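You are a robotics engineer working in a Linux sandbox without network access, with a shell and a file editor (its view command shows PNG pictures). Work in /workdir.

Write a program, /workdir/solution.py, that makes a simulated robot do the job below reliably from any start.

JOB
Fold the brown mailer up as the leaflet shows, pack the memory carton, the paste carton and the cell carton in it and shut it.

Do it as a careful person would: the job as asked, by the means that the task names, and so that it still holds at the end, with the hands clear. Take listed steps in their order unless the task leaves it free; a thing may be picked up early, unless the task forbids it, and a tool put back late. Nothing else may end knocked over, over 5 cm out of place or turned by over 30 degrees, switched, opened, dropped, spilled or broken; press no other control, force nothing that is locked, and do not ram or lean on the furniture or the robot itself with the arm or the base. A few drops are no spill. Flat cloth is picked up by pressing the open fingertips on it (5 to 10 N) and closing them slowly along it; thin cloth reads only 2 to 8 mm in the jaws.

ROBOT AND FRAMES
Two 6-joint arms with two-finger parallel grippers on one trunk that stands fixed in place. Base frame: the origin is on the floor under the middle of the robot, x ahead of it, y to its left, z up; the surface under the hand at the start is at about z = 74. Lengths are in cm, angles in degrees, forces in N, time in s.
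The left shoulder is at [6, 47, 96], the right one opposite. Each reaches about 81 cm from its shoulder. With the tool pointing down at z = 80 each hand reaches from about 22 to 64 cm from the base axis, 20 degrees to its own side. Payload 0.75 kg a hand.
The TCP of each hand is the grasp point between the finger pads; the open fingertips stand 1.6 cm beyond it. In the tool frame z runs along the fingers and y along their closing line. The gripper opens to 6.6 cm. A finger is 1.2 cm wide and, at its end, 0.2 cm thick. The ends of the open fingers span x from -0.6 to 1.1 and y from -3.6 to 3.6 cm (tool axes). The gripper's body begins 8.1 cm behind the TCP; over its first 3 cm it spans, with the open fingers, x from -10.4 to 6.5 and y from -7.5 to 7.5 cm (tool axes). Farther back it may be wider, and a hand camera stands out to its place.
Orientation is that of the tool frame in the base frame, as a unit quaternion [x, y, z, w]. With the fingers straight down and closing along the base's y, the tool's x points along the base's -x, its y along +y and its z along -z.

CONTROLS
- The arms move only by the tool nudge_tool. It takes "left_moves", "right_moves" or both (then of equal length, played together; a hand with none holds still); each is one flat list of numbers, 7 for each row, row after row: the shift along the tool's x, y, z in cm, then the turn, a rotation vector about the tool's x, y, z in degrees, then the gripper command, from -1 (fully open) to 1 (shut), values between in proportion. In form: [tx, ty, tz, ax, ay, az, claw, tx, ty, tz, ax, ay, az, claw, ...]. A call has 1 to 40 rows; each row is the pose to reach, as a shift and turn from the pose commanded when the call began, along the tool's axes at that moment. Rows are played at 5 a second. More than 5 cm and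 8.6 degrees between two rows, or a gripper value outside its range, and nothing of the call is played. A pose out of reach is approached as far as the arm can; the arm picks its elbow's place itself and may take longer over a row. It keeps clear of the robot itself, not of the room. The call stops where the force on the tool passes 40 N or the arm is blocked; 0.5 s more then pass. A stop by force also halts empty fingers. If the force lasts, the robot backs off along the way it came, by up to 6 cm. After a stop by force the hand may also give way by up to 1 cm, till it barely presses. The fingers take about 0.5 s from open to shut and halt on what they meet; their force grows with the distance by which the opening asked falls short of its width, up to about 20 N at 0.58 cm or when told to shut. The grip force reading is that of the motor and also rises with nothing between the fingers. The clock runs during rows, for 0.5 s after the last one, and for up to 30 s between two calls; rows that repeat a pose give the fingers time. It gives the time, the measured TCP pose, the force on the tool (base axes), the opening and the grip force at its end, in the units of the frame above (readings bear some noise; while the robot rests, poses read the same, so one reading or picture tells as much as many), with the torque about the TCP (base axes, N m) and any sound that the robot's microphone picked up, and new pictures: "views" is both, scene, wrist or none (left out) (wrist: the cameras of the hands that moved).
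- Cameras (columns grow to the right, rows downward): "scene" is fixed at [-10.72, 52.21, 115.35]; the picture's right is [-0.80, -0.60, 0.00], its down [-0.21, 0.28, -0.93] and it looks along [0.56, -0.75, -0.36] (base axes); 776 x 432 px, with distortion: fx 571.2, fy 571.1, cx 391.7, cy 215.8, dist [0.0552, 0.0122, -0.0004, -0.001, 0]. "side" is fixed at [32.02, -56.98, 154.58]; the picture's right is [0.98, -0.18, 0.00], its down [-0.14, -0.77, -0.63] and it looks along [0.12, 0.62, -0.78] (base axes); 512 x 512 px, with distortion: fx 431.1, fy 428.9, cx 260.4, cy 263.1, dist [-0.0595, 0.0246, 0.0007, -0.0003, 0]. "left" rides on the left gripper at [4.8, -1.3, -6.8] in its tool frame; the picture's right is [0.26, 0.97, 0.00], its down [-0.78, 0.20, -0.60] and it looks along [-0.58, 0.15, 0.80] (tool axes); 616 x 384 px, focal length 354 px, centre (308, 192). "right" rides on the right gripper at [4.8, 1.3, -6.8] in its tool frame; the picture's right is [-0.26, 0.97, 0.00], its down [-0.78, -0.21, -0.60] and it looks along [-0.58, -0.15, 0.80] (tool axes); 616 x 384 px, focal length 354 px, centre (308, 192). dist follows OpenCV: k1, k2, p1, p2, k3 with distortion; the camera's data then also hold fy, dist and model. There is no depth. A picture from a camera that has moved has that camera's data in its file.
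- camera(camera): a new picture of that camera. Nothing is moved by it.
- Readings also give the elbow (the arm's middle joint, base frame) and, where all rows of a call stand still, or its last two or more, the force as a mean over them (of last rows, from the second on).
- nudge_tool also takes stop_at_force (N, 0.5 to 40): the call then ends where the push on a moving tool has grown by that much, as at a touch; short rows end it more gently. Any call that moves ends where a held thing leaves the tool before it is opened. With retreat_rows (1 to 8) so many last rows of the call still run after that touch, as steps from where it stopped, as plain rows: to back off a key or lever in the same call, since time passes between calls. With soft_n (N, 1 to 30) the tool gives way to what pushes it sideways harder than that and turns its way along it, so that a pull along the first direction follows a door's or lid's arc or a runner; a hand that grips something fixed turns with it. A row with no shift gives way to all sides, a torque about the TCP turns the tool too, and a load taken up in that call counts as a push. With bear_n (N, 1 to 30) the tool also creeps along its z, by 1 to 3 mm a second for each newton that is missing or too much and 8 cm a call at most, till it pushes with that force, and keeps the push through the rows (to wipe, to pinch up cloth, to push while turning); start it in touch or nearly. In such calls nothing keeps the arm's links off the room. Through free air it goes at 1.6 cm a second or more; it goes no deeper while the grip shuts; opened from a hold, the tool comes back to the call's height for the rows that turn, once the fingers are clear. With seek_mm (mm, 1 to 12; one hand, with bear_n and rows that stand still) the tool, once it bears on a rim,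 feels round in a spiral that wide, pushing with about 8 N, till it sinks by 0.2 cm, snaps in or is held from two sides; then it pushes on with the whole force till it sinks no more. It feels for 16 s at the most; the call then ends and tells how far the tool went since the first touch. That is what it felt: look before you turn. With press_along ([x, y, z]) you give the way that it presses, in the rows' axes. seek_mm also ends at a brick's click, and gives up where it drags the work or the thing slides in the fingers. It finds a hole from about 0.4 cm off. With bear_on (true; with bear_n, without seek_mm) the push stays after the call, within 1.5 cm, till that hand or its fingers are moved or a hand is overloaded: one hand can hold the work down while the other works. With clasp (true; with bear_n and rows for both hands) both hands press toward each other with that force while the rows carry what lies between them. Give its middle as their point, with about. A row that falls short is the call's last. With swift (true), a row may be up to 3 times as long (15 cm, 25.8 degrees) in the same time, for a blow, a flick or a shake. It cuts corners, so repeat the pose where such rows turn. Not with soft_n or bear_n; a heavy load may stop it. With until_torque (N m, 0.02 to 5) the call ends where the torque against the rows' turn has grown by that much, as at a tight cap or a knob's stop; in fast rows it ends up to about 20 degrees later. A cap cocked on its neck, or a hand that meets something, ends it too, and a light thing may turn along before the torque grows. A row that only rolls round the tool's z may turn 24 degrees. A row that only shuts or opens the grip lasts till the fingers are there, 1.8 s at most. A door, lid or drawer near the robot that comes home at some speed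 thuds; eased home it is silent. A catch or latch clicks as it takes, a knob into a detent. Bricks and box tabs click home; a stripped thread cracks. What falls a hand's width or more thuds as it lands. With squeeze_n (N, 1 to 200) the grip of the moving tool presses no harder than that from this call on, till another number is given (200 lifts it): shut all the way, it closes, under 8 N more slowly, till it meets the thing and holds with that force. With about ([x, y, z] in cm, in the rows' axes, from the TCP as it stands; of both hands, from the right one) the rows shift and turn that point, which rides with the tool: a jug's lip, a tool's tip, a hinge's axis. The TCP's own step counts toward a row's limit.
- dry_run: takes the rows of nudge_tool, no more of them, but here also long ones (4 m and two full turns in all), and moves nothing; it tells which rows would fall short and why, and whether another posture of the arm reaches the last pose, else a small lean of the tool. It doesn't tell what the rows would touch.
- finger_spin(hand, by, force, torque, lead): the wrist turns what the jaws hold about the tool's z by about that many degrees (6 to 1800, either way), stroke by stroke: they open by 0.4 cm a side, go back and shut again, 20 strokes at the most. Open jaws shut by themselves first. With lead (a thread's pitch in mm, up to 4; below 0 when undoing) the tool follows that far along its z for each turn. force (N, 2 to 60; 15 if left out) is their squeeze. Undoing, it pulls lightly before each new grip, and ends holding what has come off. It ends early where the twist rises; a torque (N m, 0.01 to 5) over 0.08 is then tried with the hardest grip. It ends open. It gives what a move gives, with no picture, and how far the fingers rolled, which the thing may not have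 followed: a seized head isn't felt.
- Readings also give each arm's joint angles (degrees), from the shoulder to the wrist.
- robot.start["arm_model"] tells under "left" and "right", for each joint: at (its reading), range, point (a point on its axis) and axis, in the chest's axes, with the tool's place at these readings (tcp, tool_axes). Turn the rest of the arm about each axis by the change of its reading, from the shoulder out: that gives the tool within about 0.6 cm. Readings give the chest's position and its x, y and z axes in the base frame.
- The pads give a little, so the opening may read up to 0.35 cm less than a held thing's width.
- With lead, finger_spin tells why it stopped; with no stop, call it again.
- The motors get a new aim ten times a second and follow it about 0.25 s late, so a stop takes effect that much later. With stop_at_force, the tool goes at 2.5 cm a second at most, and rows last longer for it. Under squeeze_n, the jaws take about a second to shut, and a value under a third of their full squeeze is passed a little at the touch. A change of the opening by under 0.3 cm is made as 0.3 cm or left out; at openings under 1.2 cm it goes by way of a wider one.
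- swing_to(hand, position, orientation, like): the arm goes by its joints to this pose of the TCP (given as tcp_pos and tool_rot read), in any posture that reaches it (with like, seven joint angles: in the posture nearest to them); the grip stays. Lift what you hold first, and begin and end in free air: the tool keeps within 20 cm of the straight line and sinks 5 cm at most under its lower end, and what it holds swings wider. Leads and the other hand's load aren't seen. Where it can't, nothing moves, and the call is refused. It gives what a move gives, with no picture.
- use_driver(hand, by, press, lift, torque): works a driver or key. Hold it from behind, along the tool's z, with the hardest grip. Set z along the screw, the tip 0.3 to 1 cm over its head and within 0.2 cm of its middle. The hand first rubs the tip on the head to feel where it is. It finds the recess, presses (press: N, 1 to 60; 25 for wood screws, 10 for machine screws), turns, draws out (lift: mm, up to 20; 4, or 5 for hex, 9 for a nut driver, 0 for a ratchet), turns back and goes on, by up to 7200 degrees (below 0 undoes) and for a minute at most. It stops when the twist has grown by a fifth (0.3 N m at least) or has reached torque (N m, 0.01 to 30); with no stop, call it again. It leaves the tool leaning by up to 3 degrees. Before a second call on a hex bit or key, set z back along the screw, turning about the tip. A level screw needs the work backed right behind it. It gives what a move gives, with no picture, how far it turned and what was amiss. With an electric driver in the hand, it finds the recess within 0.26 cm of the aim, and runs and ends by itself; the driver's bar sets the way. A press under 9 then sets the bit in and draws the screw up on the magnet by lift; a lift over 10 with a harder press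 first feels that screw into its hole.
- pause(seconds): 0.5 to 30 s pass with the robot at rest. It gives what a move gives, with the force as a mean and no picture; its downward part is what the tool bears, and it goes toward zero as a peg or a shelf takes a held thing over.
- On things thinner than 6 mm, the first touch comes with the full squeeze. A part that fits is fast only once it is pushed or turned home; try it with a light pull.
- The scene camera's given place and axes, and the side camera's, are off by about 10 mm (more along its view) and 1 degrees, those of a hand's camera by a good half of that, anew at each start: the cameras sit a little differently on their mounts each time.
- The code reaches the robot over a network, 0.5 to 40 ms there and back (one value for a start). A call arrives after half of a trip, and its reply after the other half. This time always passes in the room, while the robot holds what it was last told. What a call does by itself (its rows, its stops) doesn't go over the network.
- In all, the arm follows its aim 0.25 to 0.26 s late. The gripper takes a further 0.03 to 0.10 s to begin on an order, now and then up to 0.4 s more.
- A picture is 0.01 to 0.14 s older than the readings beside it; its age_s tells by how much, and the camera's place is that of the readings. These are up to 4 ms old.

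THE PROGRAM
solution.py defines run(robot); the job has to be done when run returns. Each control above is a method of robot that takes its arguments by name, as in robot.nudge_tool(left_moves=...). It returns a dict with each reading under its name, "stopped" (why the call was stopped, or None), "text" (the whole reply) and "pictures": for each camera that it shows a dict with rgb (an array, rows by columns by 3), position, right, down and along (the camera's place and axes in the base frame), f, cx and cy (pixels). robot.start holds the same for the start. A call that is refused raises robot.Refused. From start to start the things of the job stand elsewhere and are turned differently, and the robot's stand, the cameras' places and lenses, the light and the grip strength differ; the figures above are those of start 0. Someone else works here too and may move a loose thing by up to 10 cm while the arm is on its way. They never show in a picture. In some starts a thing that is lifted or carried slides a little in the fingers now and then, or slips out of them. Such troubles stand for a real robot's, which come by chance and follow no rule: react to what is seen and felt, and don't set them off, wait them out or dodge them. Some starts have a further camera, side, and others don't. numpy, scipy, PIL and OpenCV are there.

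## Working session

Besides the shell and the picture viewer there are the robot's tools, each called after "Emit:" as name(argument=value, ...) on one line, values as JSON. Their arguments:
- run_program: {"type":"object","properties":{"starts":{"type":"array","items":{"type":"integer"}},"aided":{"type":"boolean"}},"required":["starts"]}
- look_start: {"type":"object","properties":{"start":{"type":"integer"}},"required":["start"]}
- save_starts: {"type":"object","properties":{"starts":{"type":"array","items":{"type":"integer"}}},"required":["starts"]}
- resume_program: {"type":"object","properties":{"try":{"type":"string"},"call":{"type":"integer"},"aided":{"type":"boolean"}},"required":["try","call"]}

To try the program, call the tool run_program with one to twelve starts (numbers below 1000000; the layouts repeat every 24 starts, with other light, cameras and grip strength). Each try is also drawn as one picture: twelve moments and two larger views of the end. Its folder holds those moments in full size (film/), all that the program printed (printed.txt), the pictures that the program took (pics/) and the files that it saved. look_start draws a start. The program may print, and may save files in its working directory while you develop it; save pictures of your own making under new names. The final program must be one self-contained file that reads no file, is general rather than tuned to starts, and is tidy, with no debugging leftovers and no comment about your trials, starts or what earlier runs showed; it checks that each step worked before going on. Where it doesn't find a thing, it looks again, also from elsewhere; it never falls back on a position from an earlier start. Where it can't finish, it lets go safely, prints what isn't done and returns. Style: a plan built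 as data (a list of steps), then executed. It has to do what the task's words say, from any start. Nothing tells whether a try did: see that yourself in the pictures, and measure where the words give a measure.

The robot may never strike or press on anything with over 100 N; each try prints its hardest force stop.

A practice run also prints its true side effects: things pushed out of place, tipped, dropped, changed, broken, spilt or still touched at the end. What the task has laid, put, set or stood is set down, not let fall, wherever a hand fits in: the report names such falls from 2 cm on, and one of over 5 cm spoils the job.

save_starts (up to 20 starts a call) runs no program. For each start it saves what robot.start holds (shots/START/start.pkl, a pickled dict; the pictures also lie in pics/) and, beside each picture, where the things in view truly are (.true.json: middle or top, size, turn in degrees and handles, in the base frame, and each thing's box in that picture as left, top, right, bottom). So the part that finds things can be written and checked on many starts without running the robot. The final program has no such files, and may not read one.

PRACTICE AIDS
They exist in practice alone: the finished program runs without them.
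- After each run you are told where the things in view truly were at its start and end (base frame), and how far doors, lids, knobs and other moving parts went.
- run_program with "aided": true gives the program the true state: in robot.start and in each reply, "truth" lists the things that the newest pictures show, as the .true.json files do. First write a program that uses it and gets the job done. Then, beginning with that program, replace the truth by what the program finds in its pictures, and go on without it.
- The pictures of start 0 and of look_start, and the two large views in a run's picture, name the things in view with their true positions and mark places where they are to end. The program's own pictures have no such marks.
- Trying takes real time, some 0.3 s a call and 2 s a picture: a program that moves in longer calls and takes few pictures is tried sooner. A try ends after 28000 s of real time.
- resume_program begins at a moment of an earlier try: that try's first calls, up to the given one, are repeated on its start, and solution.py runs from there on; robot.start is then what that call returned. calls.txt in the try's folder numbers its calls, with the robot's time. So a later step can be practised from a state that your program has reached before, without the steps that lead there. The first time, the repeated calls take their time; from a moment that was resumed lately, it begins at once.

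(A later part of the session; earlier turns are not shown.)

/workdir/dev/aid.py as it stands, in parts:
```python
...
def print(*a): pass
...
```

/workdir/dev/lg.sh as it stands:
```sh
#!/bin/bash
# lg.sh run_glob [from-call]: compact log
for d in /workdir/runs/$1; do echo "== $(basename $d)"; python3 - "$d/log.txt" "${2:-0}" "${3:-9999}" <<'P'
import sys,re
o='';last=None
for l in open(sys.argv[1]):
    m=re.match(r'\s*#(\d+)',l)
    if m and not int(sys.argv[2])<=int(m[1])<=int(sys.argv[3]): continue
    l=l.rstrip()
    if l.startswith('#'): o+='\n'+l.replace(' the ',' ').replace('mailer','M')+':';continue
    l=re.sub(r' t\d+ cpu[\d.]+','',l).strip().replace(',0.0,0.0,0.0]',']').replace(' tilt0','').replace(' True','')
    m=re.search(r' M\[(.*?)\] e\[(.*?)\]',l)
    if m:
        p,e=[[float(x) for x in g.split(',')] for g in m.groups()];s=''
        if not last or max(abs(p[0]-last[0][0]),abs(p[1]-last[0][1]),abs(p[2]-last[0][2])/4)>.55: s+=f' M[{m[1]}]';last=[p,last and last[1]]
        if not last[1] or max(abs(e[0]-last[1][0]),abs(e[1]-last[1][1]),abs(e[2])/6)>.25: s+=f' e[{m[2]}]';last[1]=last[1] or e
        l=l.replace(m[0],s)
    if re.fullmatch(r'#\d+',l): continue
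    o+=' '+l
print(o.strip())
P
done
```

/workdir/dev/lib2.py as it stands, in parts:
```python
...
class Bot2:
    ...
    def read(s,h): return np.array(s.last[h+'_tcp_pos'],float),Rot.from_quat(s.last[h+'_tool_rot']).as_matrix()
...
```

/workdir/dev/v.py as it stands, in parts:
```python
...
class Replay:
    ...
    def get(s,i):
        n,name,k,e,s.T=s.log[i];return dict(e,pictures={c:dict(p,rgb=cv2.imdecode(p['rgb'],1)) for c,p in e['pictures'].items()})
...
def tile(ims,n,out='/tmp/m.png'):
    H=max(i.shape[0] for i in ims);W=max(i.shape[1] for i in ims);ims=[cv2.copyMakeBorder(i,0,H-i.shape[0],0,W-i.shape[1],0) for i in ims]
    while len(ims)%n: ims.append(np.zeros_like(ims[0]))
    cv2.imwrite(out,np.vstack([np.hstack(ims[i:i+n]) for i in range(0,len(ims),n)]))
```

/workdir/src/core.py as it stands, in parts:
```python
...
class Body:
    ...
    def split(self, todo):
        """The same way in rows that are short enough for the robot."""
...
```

```bash
cd /workdir; export OMP_NUM_THREADS=1; cat > /tmp/s2.py <<'E'
exec(open('/workdir/dev/d.py').read().split("if __name__")[0])
for run,a,b in (('074_start171',717,745),('074_start180',573,600),('074_start170',584,608)):
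  R=Replay(run)
  for n,name,k,e,T in R.log:
    if a<=n<=b and name!='camera':
        print(n,name[:5],'L',e['left_tcp_pos'],e['left_wrist_force'],e['left_joint angles'],'R',e['right_tcp_pos'],e['right_wrist_force'],e['right_gripper_force'],e['right_grip_width'],(e['stopped'] or '')[:20])
R=Replay('074_start171')
print([e['text'] for n,name,k,e,T in R.log if n==727][0])
E
python3 /tmp/s2.py
```

```text
717 nudge L [41.04, 0.54, 82.01] [-0.4, 2.9, 18.6] [43.8, 41.1, 0.0, 83.9, 50.7, 37.1, 95.4] R [36.93, -31.67, 93.46] [10.1, 3.3, -1.8] 0.0 6.6 
722 nudge L [41.02, 0.54, 82.0] [-0.2, 2.2, 17.0] [43.8, 41.1, 0.0, 83.9, 50.5, 37.1, 95.6] R [44.53, -9.58, 98.76] [-14.6, -13.9, -5.8] 0.1 3.99 
723 nudge L [41.02, 0.55, 82.0] [0.1, 1.0, 18.4] [43.8, 41.1, 0.0, 83.9, 50.4, 37.1, 95.6] R [42.34, -9.8, 88.4] [11.6, 11.5, 4.4] 2.5 4.36 
727 nudge L [40.99, 0.57, 82.01] [-4.0, 2.5, 0.9] [43.8, 41.2, 0.0, 83.9, 50.4, 37.3, 97.1] R [42.07, -9.89, 88.23] [-5.9, -6.6, 0.6] 2.8 3.66 stopped in row 4 (ri
731 nudge L [40.98, 0.52, 82.03] [-2.5, 4.0, 11.5] [43.8, 41.2, 0.0, 83.9, 50.5, 37.2, 95.6] R [42.23, -9.93, 88.47] [11.0, 9.7, -0.8] 2.7 3.66 
735 nudge L [41.01, 0.52, 82.0] [-2.1, 3.4, 11.5] [43.8, 41.2, 0.0, 83.8, 50.5, 37.2, 95.6] R [38.02, -9.22, 84.24] [-0.6, 1.0, 6.7] 2.6 3.7 
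739 nudge L [41.0, 0.49, 82.0] [-0.4, 3.2, 11.9] [43.8, 41.2, 0.0, 83.8, 50.5, 37.2, 95.5] R [36.89, -9.62, 84.65] [10.5, 9.6, 0.3] 0.0 6.6 
743 nudge L [41.46, 4.48, 94.08] [9.9, -8.2, -2.9] [39.2, 25.1, 0.0, 88.5, 47.3, 46.2, 102.4] R [36.77, -9.6, 84.62] [8.5, 8.1, -1.2] 0.0 6.6 
573 nudge L [40.06, -0.6, 81.98] [0.0, 1.6, 19.0] [45.6, 41.5, 0.0, 83.1, 49.0, 36.5, 104.9] R [36.52, -32.09, 93.47] [9.9, 2.1, -2.0] 0.1 6.57 
578 nudge L [40.02, -0.6, 81.98] [1.0, 2.0, 19.3] [45.6, 41.5, 0.0, 83.1, 48.9, 36.5, 104.9] R [44.4, -10.72, 98.9] [-13.8, -13.2, -6.5] 0.1 3.99 
579 nudge L [40.02, -0.6, 81.98] [0.6, 0.3, 20.1] [45.6, 41.5, 0.0, 83.1, 48.9, 36.5, 104.8] R [41.83, -10.88, 88.29] [12.4, 11.7, 5.0] 3.2 4.18 
583 nudge L [40.01, -0.6, 81.98] [0.9, 0.8, 19.4] [45.6, 41.5, 0.0, 83.1, 48.9, 36.5, 104.7] R [41.69, -10.91, 88.16] [12.9, 10.8, 2.4] 3.8 3.65 
587 nudge L [40.01, -0.64, 81.99] [2.8, -1.4, 1.0] [45.7, 41.5, 0.0, 83.1, 49.1, 36.5, 104.6] R [37.98, -10.71, 84.82] [-2.2, -3.4, 0.6] 3.5 3.61 stopped in row 8 (ri
591 nudge L [39.99, -0.56, 81.99] [7.3, -4.8, 12.3] [45.6, 41.3, 0.0, 83.4, 49.2, 36.2, 104.2] R [37.53, -10.4, 83.97] [-0.4, -2.7, 6.4] 2.6 3.57 
595 nudge L [39.97, -0.51, 81.91] [4.4, -3.8, 10.0] [45.6, 41.3, 0.0, 83.6, 49.3, 36.2, 103.7] R [36.22, -10.7, 84.65] [10.5, 8.7, 0.5] 0.1 6.61 
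599 nudge L [40.25, 3.52, 93.6] [9.3, -8.3, -2.4] [41.2, 25.3, 0.0, 88.8, 45.6, 45.1, 110.1] R [36.03, -10.73, 84.58] [9.8, 8.7, -1.1] 0.1 6.61 
584 nudge L [40.24, -0.03, 81.98] [0.4, 0.9, 17.2] [45.0, 40.8, 0.0, 84.7, 50.7, 35.7, 99.0] R [36.94, -32.0, 93.94] [8.5, 1.3, -1.1] 0.0 6.6 
589 nudge L [40.23, -0.04, 81.96] [0.3, 0.8, 17.3] [45.1, 40.8, 0.0, 84.7, 50.7, 35.6, 98.8] R [44.03, -10.08, 99.04] [-12.3, -12.3, -4.5] 0.0 4.0 
590 nudge L [40.23, -0.04, 81.96] [0.6, 0.8, 17.6] [45.1, 40.8, 0.0, 84.7, 50.7, 35.6, 98.8] R [41.69, -10.37, 88.58] [10.6, 9.6, 4.7] 3.4 4.24 
594 nudge L [40.22, -0.05, 81.96] [-0.3, 2.2, 18.2] [45.1, 40.8, 0.0, 84.7, 50.7, 35.6, 98.8] R [41.56, -10.36, 88.46] [6.6, 5.6, -1.1] 4.0 3.77 
598 nudge L [40.22, -0.04, 81.95] [0.5, 2.0, 17.5] [45.1, 40.8, 0.0, 84.7, 50.7, 35.6, 98.8] R [37.3, -10.8, 82.95] [-0.4, 0.8, 5.9] 3.8 3.74 
602 nudge L [40.21, -0.05, 81.95] [0.2, 1.7, 16.3] [45.1, 40.8, 0.0, 84.7, 50.7, 35.6, 98.7] R [35.95, -10.78, 83.63] [9.3, 9.6, -1.5] 0.4 6.6 
606 nudge L [40.28, 4.09, 92.94] [7.9, -7.9, -3.0] [40.7, 25.3, 0.0, 89.9, 46.0, 44.9, 107.3] R [35.8, -10.76, 83.6] [6.4, 6.4, -2.4] 0.5 6.6 
time_s: 1302.7
left_tcp_pos: [40.99, 0.57, 82.01]
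left_tool_rot: [-0.665, 0.667, -0.233, -0.242]
left_wrist_force: [-4.0, 2.5, 0.9]
left_mean force: [-0.03, 2.03, 17.42]
left_wrist_torque: [-0.14, -0.07, 0.19]
left_grip_width: 5.78
left_gripper_force: 0.5
left_joint angles: [43.8, 41.2, 0.0, 83.9, 50.4, 37.3, 97.1]
left_elbow: [23.49, 30.19, 114.69]
right_tcp_pos: [42.07, -9.89, 88.23]
right_tool_rot: [-0.698, 0.716, -0.013, 0.003]
right_wrist_force: [-5.9, -6.6, 0.6]
right_mean force: [8.74, 8.09, 0.52]
right_wrist_torque: [0.24, -0.12, -0.01]
right_grip_width: 3.66
right_gripper_force: 2.8
right_joint angles: [46.4, 36.9, 0.0, 68.9, -1.6, 74.0, -41.7]
right_elbow: [21.7, -30.51, 116.4]
right joints allow a turn about the tool's z of: [210.0, -130.0]
chest position: [0.0, -0.01, 96.01]
chest axes: [[1.0, 0.0, 0.0], [0.0, 1.0, 0.0], [0.0, 0.0, 1.0]]
stops so far: 1, the hardest at 40 N
stopped in row 4 (right hand): the held thing left the tool; the commanded pose is now the measured one
```

```bash
cd /workdir; export OMP_NUM_THREADS=1; python3 dev/d.py 074_start172 160 182 | cut -c1-250; dev/lg.sh 074_start172 100 260 | cut -c1-400; echo; python3 dev/d.py 074_start171 176 190 | cut -c1-250; dev/lg.sh 074_start171 120 260 | cut -c1-400
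```

```text
#161 M42.4,-9.0,-5 RFE=16 RBE=16 |r7 w3.2 [8.1,-11.7,8.3] [8.1,-14.2,6.2] F[-14,-4,2] 
#162 M42.4,-9.0,-5 |r2 w3.2 [8.2,-11.6,3.9] [8.1,-14.1,1.8] F[-11,-4,4] 
#163 M42.4,-9.0,-5 RBE=33 |r13 w2.0 [8.3,-9.3,2.1] [8.3,-10.8,0.8] F[-13,-7,5] 
#164 M42.4,-9.0,-5 RBE=49 |r4 w0.2 [8.3,-9.7,1.6] F[-13,-5,6] 
#165 M42.4,-9.0,-5 BW=64 |r18 w0.2 [5.0,-9.8,3.5] F[8,1,-4] 
#166 M42.4,-9.0,-5 BW=28 |r11 w0.2 [7.1,-9.8,2.9] F[-12,-7,6] 
#167 M42.4,-9.0,-5 BW=26 RBE=26 |r6 w2.5 [7.0,-11.2,11.9] [7.7,-13.1,10.5] F[3,1,-6] 
#168 M42.4,-9.0,-5 |r8 w6.5 [-5.9,-20.3,19.3] [-1.4,-24.4,16.9] F[10,4,-2] 
#173 M42.4,-9.0,-5 |r15 w3.3 [-8.1,-11.9,8.4] [-8.1,-14.5,6.3] F[0,1,0] 
#174 M42.4,-9.0,-5 |r2 w3.3 [-8.2,-12.1,4.0] [-8.2,-14.7,1.9] F[-4,-2,5] 
#175 M42.4,-9.1,-5 |r13 w3.3 [-8.1,-11.3,2.3] [-8.2,-13.8,0.2] F[-1,1,3] stopped in row 8 (right hand): the force on the tool passed 
#176 M42.4,-9.1,-5 |r8 w3.3 [-10.1,-15.3,13.0] [-10.2,-17.8,10.9] F[7,4,-4] 
#177 M42.4,-9.1,-5 
#178 M42.4,-9.1,-5 |r11 w6.5 [-5.8,-20.1,19.2] [-1.3,-24.2,16.8] F[-8,-2,-2] 
#179 M42.4,-9.1,-5 |l8 w0.0 [-2.0,5.9,12.0] F[10,-9,-6] 
#180 M42.4,-9.1,-5 
#181 M42.4,-9.1,-5 |l18 w6.6 [-5.4,21.8,17.1] [-9.1,17.0,19.5] F[10,-8,-3] 
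== 074_start172
#102 M[41.6,-10.2,-4.0] e[0.1,-0.1,0.4]
#102 measure up:
#125 bend up back ear: #138 RBE=16
#138 bend up front ear: #151 M[42.4,-9.0,-5.0] RFE=16
#151 hold M:
#160 lift back wall: #172 BW=26 RBE=26
#172 lift front wall: #175 stopped in row 8 (right hand): the force on the tool passed its limit at 49 N (the readings are from after the #175 FAILED stopped in row 8 (right hand): the force on the tool passed its limit at 49 N (the readings are from after the stop); the commanded pose is now the measured one #185 FW=?(1) RFE=16
#185 hold M:
#194 lift front wall: #206 FW=22 RFE=25
#206 hold M:
#217 raise back wall: #222 stopped in row 4 (right hand): the held thing left the tool; the commanded pose is now the measured one #229 BW=84 L=11 LBE=-3(+3) RBE=?(-5)
#229 let go of M:
#232 bring M to its place: #236 RFE=22 RBE=-3 #245 M[40.8,-10.0,1.0]
#245 hold M:
#254 raise front wall:

#179 M39.6,-10.3,-108 |l8 w0.0 [-9.3,1.2,6.4] F[-7,-10,4] |r8 w0.0 [11.8,-1.1,6.1] F[0,2,2] 
#183 M39.6,-10.3,-108 |l2 w0.0 [-9.3,1.1,1.7] F[-5,-10,5] |r2 w0.0 [12.0,-1.3,1.6] F[5,-3,4] 
#184 M39.6,-10.3,-108 |l6 w0.0 [-9.5,1.0,0.3] F[3,5,12] |r6 w0.0 [12.1,-1.4,0.3] F[4,-2,20] 
#185 M40.2,-10.4,-90 |l12 w0.0 [-9.4,-1.8,0.8] F[-7,-7,4] |r12 w0.0 [12.1,-1.1,0.5] F[-2,4,-1] stopped in row 8 (right hand): the force on the tool passed 
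#186 M40.2,-10.4,-90 |l8 w0.0 [-12.8,-2.1,12.4] F[9,8,-4] 
#187 M40.2,-10.4,-90 
#188 M40.2,-10.4,-90 |l6 w6.6 [-23.5,-1.3,16.8] [-19.1,-5.5,19.3] F[8,8,-3] 
#189 M40.2,-10.4,-90 |r8 w0.0 [15.6,-2.3,11.5] F[-1,1,-7] 
#190 M40.2,-10.4,-90 
== 074_start171
#121 move cartons out of way: #124 paste/side 0.82 [56.1,11.6,41.2] e[-0.5,0.3,0.4,-0.8] tilt180 #131 paste/side 0.90 [55.1,12.9,42.2] e[-0.1,-0.0,0.0,0.2] tilt90
#133 move cartons out of way: #136 memory 0.97 [35.2,18.6,270.8] e[0.0,-0.2,0.0,0.8] #147 memory 0.97 [30.5,21.2,190.3] e[-0.0,-0.1,0.0,0.3]
#149 move cartons out of way: #152 cell 0.97 [46.0,19.8,203.4] e[0.0,-0.1,0.0,0.4] #163 cell 0.96 [45.4,21.0,183.5] e[0.0,-0.1,0.0,0.5]
#165 bring M to its place: #169 M[41.8,-16.0,-147.0] e[0.1,0.1,0.1] #178 M[39.6,-10.3,-108.0]
#178 bring M to its place: #185 stopped in row 8 (right hand): the force on the tool passed its limit at 40 N (the readings are from after the #185 FAILED stopped in row 8 (right hand): the force on the tool passed its limit at 40 N (the readings are from after the stop); the commanded pose is now the measured one #195 M[40.2,-10.4,-90.0]
#195 bring M to its place: #208 M[40.5,-9.8,-56.0]
#208 bring M to its place: #221 M[37.9,-10.6,-8.0]
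#221 bring M to its place: #234 M[38.1,-11.2,1.0]
#234 measure up:
#257 bend up back ear:
```

```bash
cd /workdir; cat src/layout.py src/pack.py
```

```text
# ---------------------------------------------------------------- room on the table
# Maps are arrays over CELLS, the table's plane in steps of GRAIN.

GRAIN = 0.5
CELLS = np.stack(np.meshgrid(np.arange(8, 92, GRAIN), np.arange(-72, 44, GRAIN), TABLE, indexing="ij"), -1)[:, :, 0]

# Half the size of the strips about the mailer's floor in which the hands come down low.
HANDS_ROOM = np.array([(10, 28, 0), (13.5, 9, 0)])

# The fingers as three boxes in the tool's axes: half their width, their thickness, where they begin, their length.
FINGER_TIERS = ((1, 0.9, 0, 1.6), (1.7, 1.9, -2.5, 2.5), (3, 2.8, -8, 5.5))


def grown(area, margin):
    return cv2.distanceTransform((~area).astype(np.uint8), cv2.DIST_L2, 5) * GRAIN <= margin


def covered(*outlines):
    """The cells within any of these convex outlines."""
    area = np.zeros(CELLS.shape[:2], np.uint8)
    for outline in outlines:
        corners = np.rint((outline - CELLS[0, 0])[:, 1::-1] / GRAIN).astype(np.int32)
        cv2.fillConvexPoly(area, cv2.convexHull(corners), 1)
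    return area > 0


def footprint(thing):
    return covered(*(thing.faces[name].corners @ axes.T + shift for name, (axes, shift) in thing.frames().items()))


def from_above(view, taken, tops):
    """A picture laid on the table's plane: its colours, and how well it shows each cell."""
    (eye, axes), pixels = view.pose(), view.project(CELLS)
    layers = np.array([read_off(cv2.GaussianBlur(layer, (0, 0), 1.2), pixels) for layer in view.colours()])
    hidden = covered(*(eye + (top - eye) * (TABLE - eye[2]) / (top[:, 2:] - eye[2]) for top in tops))
    seen = np.isfinite(read_off(view.layer("light"), pixels)) & ((CELLS - eye) @ axes[:, 2] > 3)
    seen &= ~grown(taken | hidden, 1.8)
    return layers * vec(1, 2, 2)[:, None, None], seen * (eye[2] - TABLE) / np.linalg.norm(CELLS - eye, axis=2) ** 3


def straight_edge(plans, axis, start, way, band):
    """Where, from `start` on along x or y, a line first runs right across the band."""
    steps = count = 0
    for layers, weight in plans:
        slope = np.gradient(layers, axis=axis + 1).clip(-0.1, 0.1)
        used = (weight > 0) & band & np.isfinite(slope[0])
        steps += np.linalg.norm(np.where(used, slope, 0).sum(2 - axis), axis=0)
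        count += used.sum(1 - axis)
    beyond = (CELLS[..., axis].mean(1 - axis) - start) * way
    return start + way * (min(beyond[(beyond > 0) & (steps > 0.03 * (count + 20))], default=1) + GRAIN)


def even_cells(plans, seeds):
    """Where most pictures show the colour that they have at the seeds, and no edge."""
    even, total = np.zeros((2, *seeds.shape))
    for layers, weight in plans:
        if np.count_nonzero(weight[seeds]) > 60:
            layers = layers - np.median(layers[:, seeds & (weight > 0)], 1)[:, None, None]
            edge = np.linalg.norm(np.hypot(*np.gradient(layers, axis=(1, 2))), axis=0) > 0.035
            alike = (np.abs(layers[0]) < 0.5) & (np.hypot(*layers[1:]) < 0.16) & ~grown(edge, 0.5)
            even, total = even + weight * alike, total + weight
    return ~grown(even <= 0.7 * total, 0.5)


def joined(area, seeds):
    """The pieces of an area that hold some of the seeds."""
    pieces = cv2.connectedComponents(area.astype(np.uint8), connectivity=4)[1]
    return area & (np.bincount(pieces[seeds], minlength=pieces.max() + 1) > 12)[pieces]


def bare_tables(views, mailer, cartons):
    """The free top of the table that the things lie on, and that of the table next to it."""
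    tops = [carton.gather("corners") for carton in cartons]
    taken, x, y = footprint(mailer) | covered(*tops), CELLS[..., 0], CELLS[..., 1]
    plans, among = [from_above(view, taken, tops) for view in views], np.vstack([*tops, mailer.origin])
    low, high = among.min(0) + 1, among.max(0) - 1
    front = straight_edge(plans, 0, low[0], -1, (y > low[1] - 15) & (y < high[1]))
    right, left = (straight_edge(plans, 1, start, way, (x > front + 3) & (x < front + 33))
                   for start, way in ((low[1], -1), (high[1], 1)))
    within = (x > front) & (y > right) & (y < left)
    seeds = within & grown(taken, 6)
    table = within & (grown(joined(within & even_cells(plans, seeds), seeds), 1.2) | grown(taken, 3))
    seeds = (np.abs(y - right + 4) < 1.2) & (x > front + 8) & (x < front + 45)
    beside = joined(even_cells(plans, seeds), seeds) & (x > front + 2) & (y < right)
    return table, ~grown(~grown(table | grown(beside, 1.2), 2.5), 2.5)


def within_reach(side, radius):
    return np.linalg.norm((CELLS - shoulder(side))[..., :2], axis=2) < radius


def look_up(area, points):
    index = np.rint((points[..., :2] - CELLS[0, 0, :2]) / GRAIN).astype(int).clip(0, np.array(area.shape) - 1)
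    return area[index[..., 0], index[..., 1]]


def laid_out(points, places):
    """Points of a thing's own frame, for each of many places (x, y, turn) of the thing."""
    c, s = cos(places[..., 2:3]), sin(places[..., 2:3])
    return np.stack([places[..., :1] + c * points[:, 0] - s * points[:, 1],
                     places[..., 1:2] + s * points[:, 0] + c * points[:, 1]], -1)


def outline(thing):
    return thing.at(0, 0, 0).gather("corners")


def hindrance(bench, *things):
    """How deep each cell lies in something that the blank must not run into.
    Over the table's near edge and over its left one it may hang."""
    cells = CELLS[bench.table]
    beside = (CELLS[..., 0] < cells[:, 0].min() + 4) | (CELLS[..., 1] > cells[:, 1].max() - 4)
    free = (bench.tables | beside | grown(footprint(bench.blanks[0]), 1.5)) & (CELLS[..., 0] > 13)
    for thing in things:
        free &= ~footprint(thing)
    return cv2.distanceTransform(grown(~free, 1.2).astype(np.uint8), cv2.DIST_L2, 5) * GRAIN


def flat_place(bench):
    """Where to start folding: as near to the best place as there is room for the blank and the hands."""
    depth, sides = hindrance(bench), HANDS_ROOM[0] * CUBE
    places = WORK + np.array(list(product(np.arange(-5.5, 0.1, 0.5), range(-4, 1), [0])))
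    cost = 0.05 * np.linalg.norm(places - WORK, axis=1) + 0.3 * look_up(depth, laid_out(sides, places)).max(1)
    cost += look_up(depth, laid_out(outline(bench.mailer), places)).max(1)
    cost += (CELLS[bench.table][:, 0].min() + 9.5 - places[:, 0]).clip(0)
    return places[np.argmin(cost)]


def steering_poses(side, start, end, both, lean):
    """Fingertips that rest on the blank and go with it from one place to another.
    They keep off the slits beside the wings, in which they would stick."""
    out = rot_z(-(start[2] + end[2]) / 2)[:, 1] * SIDES[side]
    spot = vec(1.5, 0, 0) + out * (11 - 5 * max(out[0], 0) * abs(out[1])) if both else vec(4, 0, 0)
    tips = laid_out(spot[None], np.linspace(start, end, 6))[:, 0]
    return [Hand(vec(*tip, TABLE + 0.35), aim(-75 * SIDES[side], lean, 180)) for tip in tips]


def next_stage(bench, start, goal, depth):
    """A short move of the blank toward its goal that runs into nothing and that
    the hands can make. Turning it takes both hands; shifting it, one."""
    way = vec(*goal[:2] - start[:2], wrap(goal[2] - start[2]))
    shifts = [way[:2] * 15 / max(15, np.linalg.norm(way[:2])), *product(np.arange(-12, 13, 2), repeat=2)]
    moves = np.array([(*shift, way[2].clip(-limit, limit)) for shift in shifts for limit in (0, 15, 30, 50)])
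    passed = start + moves * np.linspace(0.2, 1, 5)[:, None, None]
    cost = np.hypot(*(way - moves)[:, :2].T) + 0.4 * np.abs(way - moves)[:, 2]
    corners = outline(bench.mailer)
    cost += 8 * (look_up(depth, laid_out(corners, passed)).max(2)
                 - look_up(depth, laid_out(corners, goal)).max() - 0.5).clip(0).mean(0)
    for move in moves[np.argsort(cost, kind="stable")]:
        for sides in (SIDES, ["right"], ["left"])[:1 if move[2] else 3]:
            poses = {side: partial(steering_poses, side, start, start + move, len(sides) > 1) for side in sides}
            try:
                return start + move, {side: poses[side](*bench.body.choose(side, poses[side], (33, 45)))
                                      for side in sides}
            except Unreachable:
                continue
    raise Failed("the blank is out of reach")


def work_area(bench):
    """The cells that the blank passes over on its way and that the hands need for folding it."""
    route, depth = [bench.mailer.place[:3]], hindrance(bench)
    while len(route) < 9 and not near(route[-1], bench.flat_place):
        route.append(next_stage(bench, route[-1], bench.flat_place, depth)[0])
    places = [place for a, b in zip(route, route[1:] + [bench.flat_place])
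              for place in np.linspace(a, b - (0, 0, b[2] - a[2] - wrap(b[2] - a[2])), 8)]
    blank = grown(np.any([footprint(bench.mailer.at(*place)) for place in places], 0), 1.5)
    return blank | covered(*(np.vstack([place + CUBE * size for place in (bench.flat_place, WORK)])
                             for size in HANDS_ROOM))


def free_places(carton, area, turns):
    """Places at which the carton lies wholly within the area."""
    places = np.array([(*cell[:2], turn) for cell in CELLS[::3, ::3][area[::3, ::3]] for turn in turns]).reshape(-1, 3)
    return places[look_up(area, laid_out(carton.at(0, 0, 0).gather("rim")[::4], places)).all(1)]


def clearance(hands, points, load=0.0):
    """How far the hand, with a flat load of this length in its jaws, stays from the points."""
    least = np.inf
    for hand in hands:
        fingers = [vec(x, hand.width / 2 + y, 1) * ((-1, -1, z), (1, 1, z + length))
                   for x, y, z, length in FINGER_TIERS]
        boxes = np.array(fingers + [box[[0, -1]] for box in GRIPPER_BOXES])
        local, off = (points - hand.tcp) @ hand.axes, points - hand.tip
        gaps = np.linalg.norm(local - local.clip(boxes.min(1)[:, None], boxes.max(1)[:, None]), axis=2).min(0)
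        if load:
            beside, above = np.hypot(*off[:, :2].T) - load / 2 - 0.5, np.abs(off[:, 2] - 0.55) - 0.9
            gaps = np.minimum(gaps, np.maximum(beside, above))
        least = min(least, gaps.min(initial=np.inf))
    return least


# ---------------------------------------------------------------- moving the cartons

# Where each carton lies in the box, clear of the lid's tuck and wings: x, y, and
# by how much the hand leans off the side wall. The longest is put against the back wall.
SLOTS = {"memory": (0.4, -0.55, 0), "paste": (0.7, -4.85, -12), "cell": (0.6, 4.35, 12)}
LEANS = (15, 8, 0, -10, 25, -20, 35, -30, 45, -40)
PACKING_LEANS = (15, 12, 18)
CARRY_HEIGHT, RIM_HEIGHT = 3.2, 9.0

# Ways past the standing lid: places in the mailer's frame, each with a least height.
DETOURS = [[(-3, 0, 11)], [(-6, 0, 16)]] + [
    [(x, y * sign, 0) for x, y in spots] for sign in SIDES.values()
    for spots in ([(5, 25)], [(-9, 18)], [(-3, 19)], [(7, 27), (-7, 24)], [(-7, 24), (7, 27)])]


def grip(carton, lean, flip, spare=0.0):
    """Jaws across the carton's width, leaning along its length; open by `spare`, or shut."""
    tip = carton.point(0.6 * cos(flip) * sin(lean) / cos(lean), 0, 0.35)
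    return Hand(tip, carton.axes @ aim(flip, lean, flip), min(carton.size[1] + spare, OPEN), shut=not spare)


class Packer(Worker):
    """The moves of a hand with a carton."""

    def room(self, name=None, load=0.0):
        """Rates poses by their distance from the mailer and the other cartons.
        The gripper may come low only over the free table."""
        things = [self.bench.mailer] + [carton for carton in self.bench.cartons.values() if carton.name != name]
        points = np.vstack([thing.gather("rim")[::2] for thing in things] + [self.bench.mailer.gather("spread")])
        points = points[points[:, 2] > TABLE + 0.6]

        def rate(hands):
            corners = np.vstack([hand.tcp + HAND_CORNERS @ hand.axes.T for hand in hands])
            if look_up(self.bench.clutter, corners[corners[:, 2] < TABLE + 5]).any():
                return -1.0
            return clearance(hands, points, load) - 0.2

        return rate

    def can_grip(self, carton, lean, flip, room, margin=0.15):
        hand = grip(carton, lean, flip, 2.2)
        poses = [hand, hand.raised(RIM_HEIGHT)]
        return self.arm.ease(poses) > margin and room(poses) > margin

    def grips(self, carton, room, leans=LEANS, margin=0.15):
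        ways = (way for way in product(leans, (0, 180)) if (self.side, carton.name, *way) not in self.bench.barred)
        return (way for way in ways if self.can_grip(carton, *way, room, margin))

    def travel(self, goal, room, heights=(0, 6, 14), dwell=0):
        """Swings to a pose, round or over the mailer where that is in the way."""
        start = self.arm.goal

        def stations(height, detour, part):
            first = start.raised(height)
            last = goal.raised(max(first.tip[2] - goal.tip[2], 0) if height else 0)
            level, mailer = max(first.tip[2], last.tip[2]) - TABLE, self.bench.mailer
            axes = mailer.axes @ aim(0, 15, 0) if part is None else first.toward(last, part).axes
            between = [replace(goal, tip=mailer.point(x, y, max(z, level)), axes=axes) for x, y, z in detour]
            return [first, *between, last, goal] if height else [*between, goal]

        def poses(*way):
            stops = [start, *stations(*way)]
            if self.arm.ease(stops[1:-1]) < 0:
                return stops
            return [hand for a, b in zip(stops, stops[1:]) for hand in self.arm.flight(a, b)]

        *stops, last = stations(*self.choose(poses, heights, [[], *DETOURS], (0.5, None, 0, 1), room=room))
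        for stop in stops:
            self.swing(stop)
        self.swing(last, dwell)

    def come_to(self, name, hand):
        """Hovers over a pose at the carton, and makes sure that the carton is still there."""
        carton = self.bench.cartons[name]
        before, room = carton.place.copy(), self.room(name)

        def hover(ahead, height):
            return [hand.moved(hand.axes[:, 0] * (ahead, ahead, 0)).backed(3).raised(height)]

        self.bench.step_aside(OTHER[self.side])
        self.travel(*hover(*self.choose(hover, (2.5, 0), (4, 2), room=room)), room, dwell=3)
        self.bench.look_at_carton(name, self.side)
        if not near(carton.place, before - (0, 0, 180 * round((before[2] - carton.place[2]) / 180), 0, 0, 0), 2):
            raise Failed(f"the {name} carton has been moved")

    def feel_grip(self, carton):
        if abs(self.arm.width - carton.size[1] + 0.1) > 0.5:
            raise Failed(f"the {carton.name} carton isn't between the fingers")

    def pick(self, carton, lean, flip, height):
        self.move(grip(carton, lean, flip, 2.2).raised(2.5), dwell=1)
        self.move(grip(carton, lean, flip, 2.2), step=0.8, dwell=1)
        self.move(grip(carton, lean, flip), dwell=4)
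        self.feel_grip(carton)
        self.body.carrying = True
        self.move(grip(carton, lean, flip).raised(height), step=1.5, dwell=1)
        self.feel_grip(carton)

    def put_down(self, hand, spare):
        """Sets the carton down and eases the grip before it opens, lest the fingers fly apart."""
        self.move(hand.raised(0.8), step=1.5)
        self.move(hand.pushing(3), step=0.4, dwell=2, squeeze=6)
        self.body.carrying = False
        self.move(hand.opened(hand.width), dwell=1)
        self.move(hand.opened(min(hand.width + spare, OPEN)), dwell=3, squeeze=200)

    @contextmanager
    def carrying(self, name, lean, flip, height):
        """Picks a carton up, and puts it back if it can't be brought to its place.
        A grip with which there was no way is not tried again."""
        carton = self.bench.cartons[name]
        try:
            self.come_to(name, grip(carton, lean, flip, 2.2))
            origin = carton.at(*carton.place)
            self.pick(carton, lean, flip, height)
            yield
            self.bench.barred.clear()
        except Failed as trouble:
            if isinstance(trouble, Unreachable):
                self.bench.barred.add((self.side, name, lean, flip))
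            if self.body.carrying:
                carton.place[:], home = origin.place, grip(origin, lean, flip)
                self.bench.lost.add(name)
                self.body.wait(0.5)
                self.feel_grip(carton)
                self.move(replace(self.arm.goal, shut=True).raised(max(TABLE + height - self.arm.goal.tip[2], 0)))
                self.travel(home.raised(height), self.room(name))
                self.put_down(home, 2.2)
                self.bench.lost.remove(name)
            raise
        finally:
            self.body.carrying = False

    def leave(self, name):
        """Rises from a carton that has been let go, and sees how it lies."""
        hand = self.arm.goal
        self.move(hand.backed(3), hand.backed(4).raised(4.5), step=1.5, dwell=2)
        self.bench.look_at_carton(name, self.side)
        self.retire(name)

    def retire(self, name):
        self.travel(stand_by_pose(self.side), self.room(name))
        self.bench.stand_by(OTHER[self.side])

    def escape(self):
        """Goes to stand by from wherever a trouble has left the hand."""
        try:
            self.travel(stand_by_pose(self.side), self.room())
        except Unreachable:
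            self.bench.stand_by(self.side)

    def seek(self, name):
        """Looks for a carton in the box and, if it isn't there, all over the table."""
        bench, views = self.bench, []
        if bench.locked:
            bench.step_aside(OTHER[self.side])
            for y in (3, -3):
                self.travel(self.pose((-2, y, 11), aim(0, 15, 0), OPEN), self.room(name), dwell=3)
                views.append(bench.view(self.side))
            self.retire(name)
        in_box = views and bench.find_carton(name, views, bench.mailer.place, 9)
        if not (in_box or bench.find_carton(name, bench.survey())):
            raise bench.missing(f"the {name} carton")
        bench.lost.remove(name)

    def carry(self, name, way, place):
        carton = self.bench.cartons[name]
        hand = grip(carton.at(*place), *way)
        with self.carrying(name, *way, CARRY_HEIGHT):
            self.travel(hand.raised(CARRY_HEIGHT), self.room(name, carton.size[0]), heights=(0, 5))
            self.feel_grip(carton)
            self.put_down(hand, 2.2)
        carton.place[:] = *place, 0, 0, 0
        self.leave(name)

    def sliding_poses(self, carton, place, lean):
        out = carton.origin - shoulder(self.side)
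        azimuth = np.degrees(np.arctan2(out[1], out[0]))
        return [Hand(vec(*spot, TABLE + carton.size[2]), aim(azimuth, lean, azimuth + 180))
                for spot in (carton.place[:2], place[:2])]

    def slide(self, name, lean, place):
        """Draws a carton over the table with the shut fingers pressing on its top."""
        carton = self.bench.cartons[name]
        self.come_to(name, self.sliding_poses(carton, place, lean)[0].opened(OPEN))
        start, end = self.sliding_poses(carton, place, lean)
        self.touch(start, 6)
        push = 2.5 * unit(end.tip - start.tip) - (0, 0, 6)
        self.move(replace(start, push=push), replace(end, push=push), step=1, dwell=1)
        self.move(end.pushing(6), end.raised(1.5))
        carton.place[:3] = place
        self.move(end.raised(2.5).opened(OPEN))
        self.leave(name)

    def pack(self, name, way):
        """Brings a carton over the box, sees how the two lie to each other, and lowers it into its slot."""
        bench, carton = self.bench, self.bench.cartons[name]
        home, y, roll = SLOTS[name]

        def lying(x, height=0.0):
            return carton.at(*bench.mailer.point(x, y, 0)[:2], bench.mailer.place[2],
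                             CARD + height + carton.size[1] / 2 * abs(sin(roll)), 0, roll)

        with self.carrying(name, *way, RIM_HEIGHT):
            self.travel(grip(lying(-2, RIM_HEIGHT), way[0], 0), self.room(name, carton.size[0]), heights=(0,), dwell=3)
            self.feel_grip(carton)
            carton.place[:] = lying(-2, RIM_HEIGHT).place
            bench.look_at_load(name, self.side)
            bench.inspect([camera for camera in bench.mounts if camera != OTHER[self.side]])
            slid = self.arm.now().tip - grip(carton, way[0], 0).tip

            def hand(x, height=0.0):
                return grip(lying(x, height), way[0], 0).moved(slid)

            self.move(hand(0.1, RIM_HEIGHT), step=1, dwell=2)
            self.move(hand(0.1, 2), hand(home, 1), step=1)
            self.feel_grip(carton)
            self.put_down(hand(home), 0.6)
        carton.place[:] = *lying(home).place[:3], CARD, 0, 0
        bench.laid.add(name)
        loose = self.arm.goal
        self.move(loose.backed(3), loose.backed(9), loose.backed(10).opened(OPEN), step=1.5, dwell=2)
        bench.inspect([camera for camera in bench.mounts if camera != OTHER[self.side]])
        bench.look_at_carton(name, self.side)
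        self.retire(name)


def open_table(bench, name, margin):
    """The cells at least `margin` from the other cartons, and clear of the mailer and the table's edges."""
    others = covered(*(carton.gather("corners") for carton in bench.cartons.values() if carton.name != name))
    return ~grown(~bench.tables, 0.5) & ~grown(others, margin) & ~grown(footprint(bench.mailer), 1.5)


def find_carry(bench, packers, carton, area, suits):
    """The handiest move that brings a carton to a place in the area that suits, if there is one."""
    room, options = packers[0].room(carton.name), []
    places = free_places(carton, area & open_table(bench, carton.name, 2.5), carton.place[2] + np.arange(-180, 180, 20))
    cost = np.linalg.norm((places - carton.place[:3]) * (1, 1, 0.04), axis=1) + 20 * ~look_up(bench.table, places)
    for packer in packers:
        for lean, flip in list(packer.grips(carton, room))[:4]:
            wrists = laid_out(-(WRIST_TO_TCP + 1.6) * sin(lean) * heading(flip)[None], places)[:, 0]
            within = np.linalg.norm(wrists - shoulder(packer.side)[:2], axis=1) < 58
            options += [(cost[k] + 0.3 * abs(lean - 15), packer, (lean, flip), places[k])
                        for k in np.flatnonzero(within)]
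    for _, packer, way, place in sorted(options, key=lambda option: option[0]):
        moved = carton.at(*place)
        if packer.can_grip(moved, *way, room, 0.3) and suits(moved):
            return partial(packer.carry, carton.name, way, place)
    return None


def find_slide(bench, packers, carton):
    """The shortest slide that brings a carton to where a hand can grip it, if there is one."""
    room, lane = packers[0].room(carton.name), open_table(bench, carton.name, 1) | grown(footprint(carton), 1)
    places, rim = free_places(carton, lane, carton.place[2:3]), carton.at(0, 0, 0).gather("rim")[::4]
    places = places[look_up(lane, laid_out(rim, np.linspace(carton.place[:3], places, 12))).all((0, 2))]
    places = places[np.argsort(np.hypot(*(places - carton.place[:3])[:, :2].T))][:150]
    for leans, place, packer in product((LEANS[:4], LEANS), places, packers):
        if any(packer.grips(carton.at(*place), room, leans, 0.7)):
            with suppress(Unreachable):
                lean, = packer.choose(partial(packer.sliding_poses, carton, place), (30, 40, 50, 57), room=room)
                return partial(packer.slide, carton.name, lean, place)
    return None


def find_move(bench, packers, name, area, suits=lambda carton: True):
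    """A move that brings a carton to a place in the area that suits, or else nearer to a hand that can."""
    carton, room = bench.cartons[name], packers[0].room(name)
    idle = [packer for packer in packers if not any(packer.grips(carton, room))]
    if len(idle) == len(packers):
        return find_slide(bench, packers, carton)
    move = find_carry(bench, packers, carton, area, suits)
    if move or not idle:
        return move
    return find_carry(bench, packers, carton, bench.table & within_reach(idle[0].side, 68),
                      lambda moved: any(idle[0].grips(moved, room, LEANS[:5], 0.6)))
```

```bash
cd /workdir; export OMP_NUM_THREADS=1; cat > /tmp/s3.py <<'E'
exec(open('/workdir/dev/d.py').read().split("if __name__")[0])
R=Replay('074_start171');ims=[]
for i,(n,name,k,e,T) in enumerate(R.log):
    if 174<=n<=196 and name=='camera':
        print(n,k)
        if n>=191 or n in (180,181,182):
            for c,p in R.get(i)['pictures'].items():
                im=p['rgb'][:,:,::-1].copy();cv2.putText(im,f'{n} {c}',(5,20),0,0.7,(0,0,255),2);ims.append(im)
tile(ims,3)
for n,name,k,e,T in R.log:
    if n==185: print(e['text'][-700:])
E
python3 /tmp/s3.py; cat runs/073_start186/printed.txt | head; grep -n "stopped\|force" runs/073_start186/calls.txt | head
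```

```text
175 {'camera': 'scene'}
176 {'camera': 'right'}
177 {'camera': 'left'}
178 {'camera': 'side'}
180 {'camera': 'left'}
181 {'camera': 'right'}
182 {'camera': 'scene'}
192 {'camera': 'scene'}
193 {'camera': 'right'}
194 {'camera': 'left'}
195 {'camera': 'side'}
75.92]
right_tool_rot: [-0.003, 0.96, 0.27, 0.074]
right_wrist_force: [4.0, 1.8, -0.6]
right_wrist_torque: [0.15, 0.12, 0.18]
right_grip_width: 0.0
right_gripper_force: 0.1
right_joint angles: [24.2, 28.4, 0.0, 125.0, 79.9, 25.0, -50.2]
right_elbow: [23.81, -38.99, 119.59]
left joints allow a turn about the tool's z of: [190.0, -160.0]
right joints allow a turn about the tool's z of: [220.0, -120.0]
chest position: [-0.01, 0.01, 96.0]
chest axes: [[1.0, 0.0, 0.0], [0.0, 1.0, 0.0], [0.0, 0.0, 1.0]]
stops so far: 1, the hardest at 40 N
stopped in row 8 (right hand): the force on the tool passed its limit at 40 N (the readings are from after the stop); the commanded pose is now the measured one
Trouble with 'bring the mailer to its place': stopped in row 4 (right hand): the force on the tool passed its limit at 40 N (the readings are from after the stop); the commanded pose is now the measured one.
Trouble with 'bring the mailer to its place': stopped in row 6 (right hand): the force on the tool passed its limit at 40 N (the readings are from after the stop); the commanded pose is now the measured one.
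The mailer is folded, packed and shut.
```

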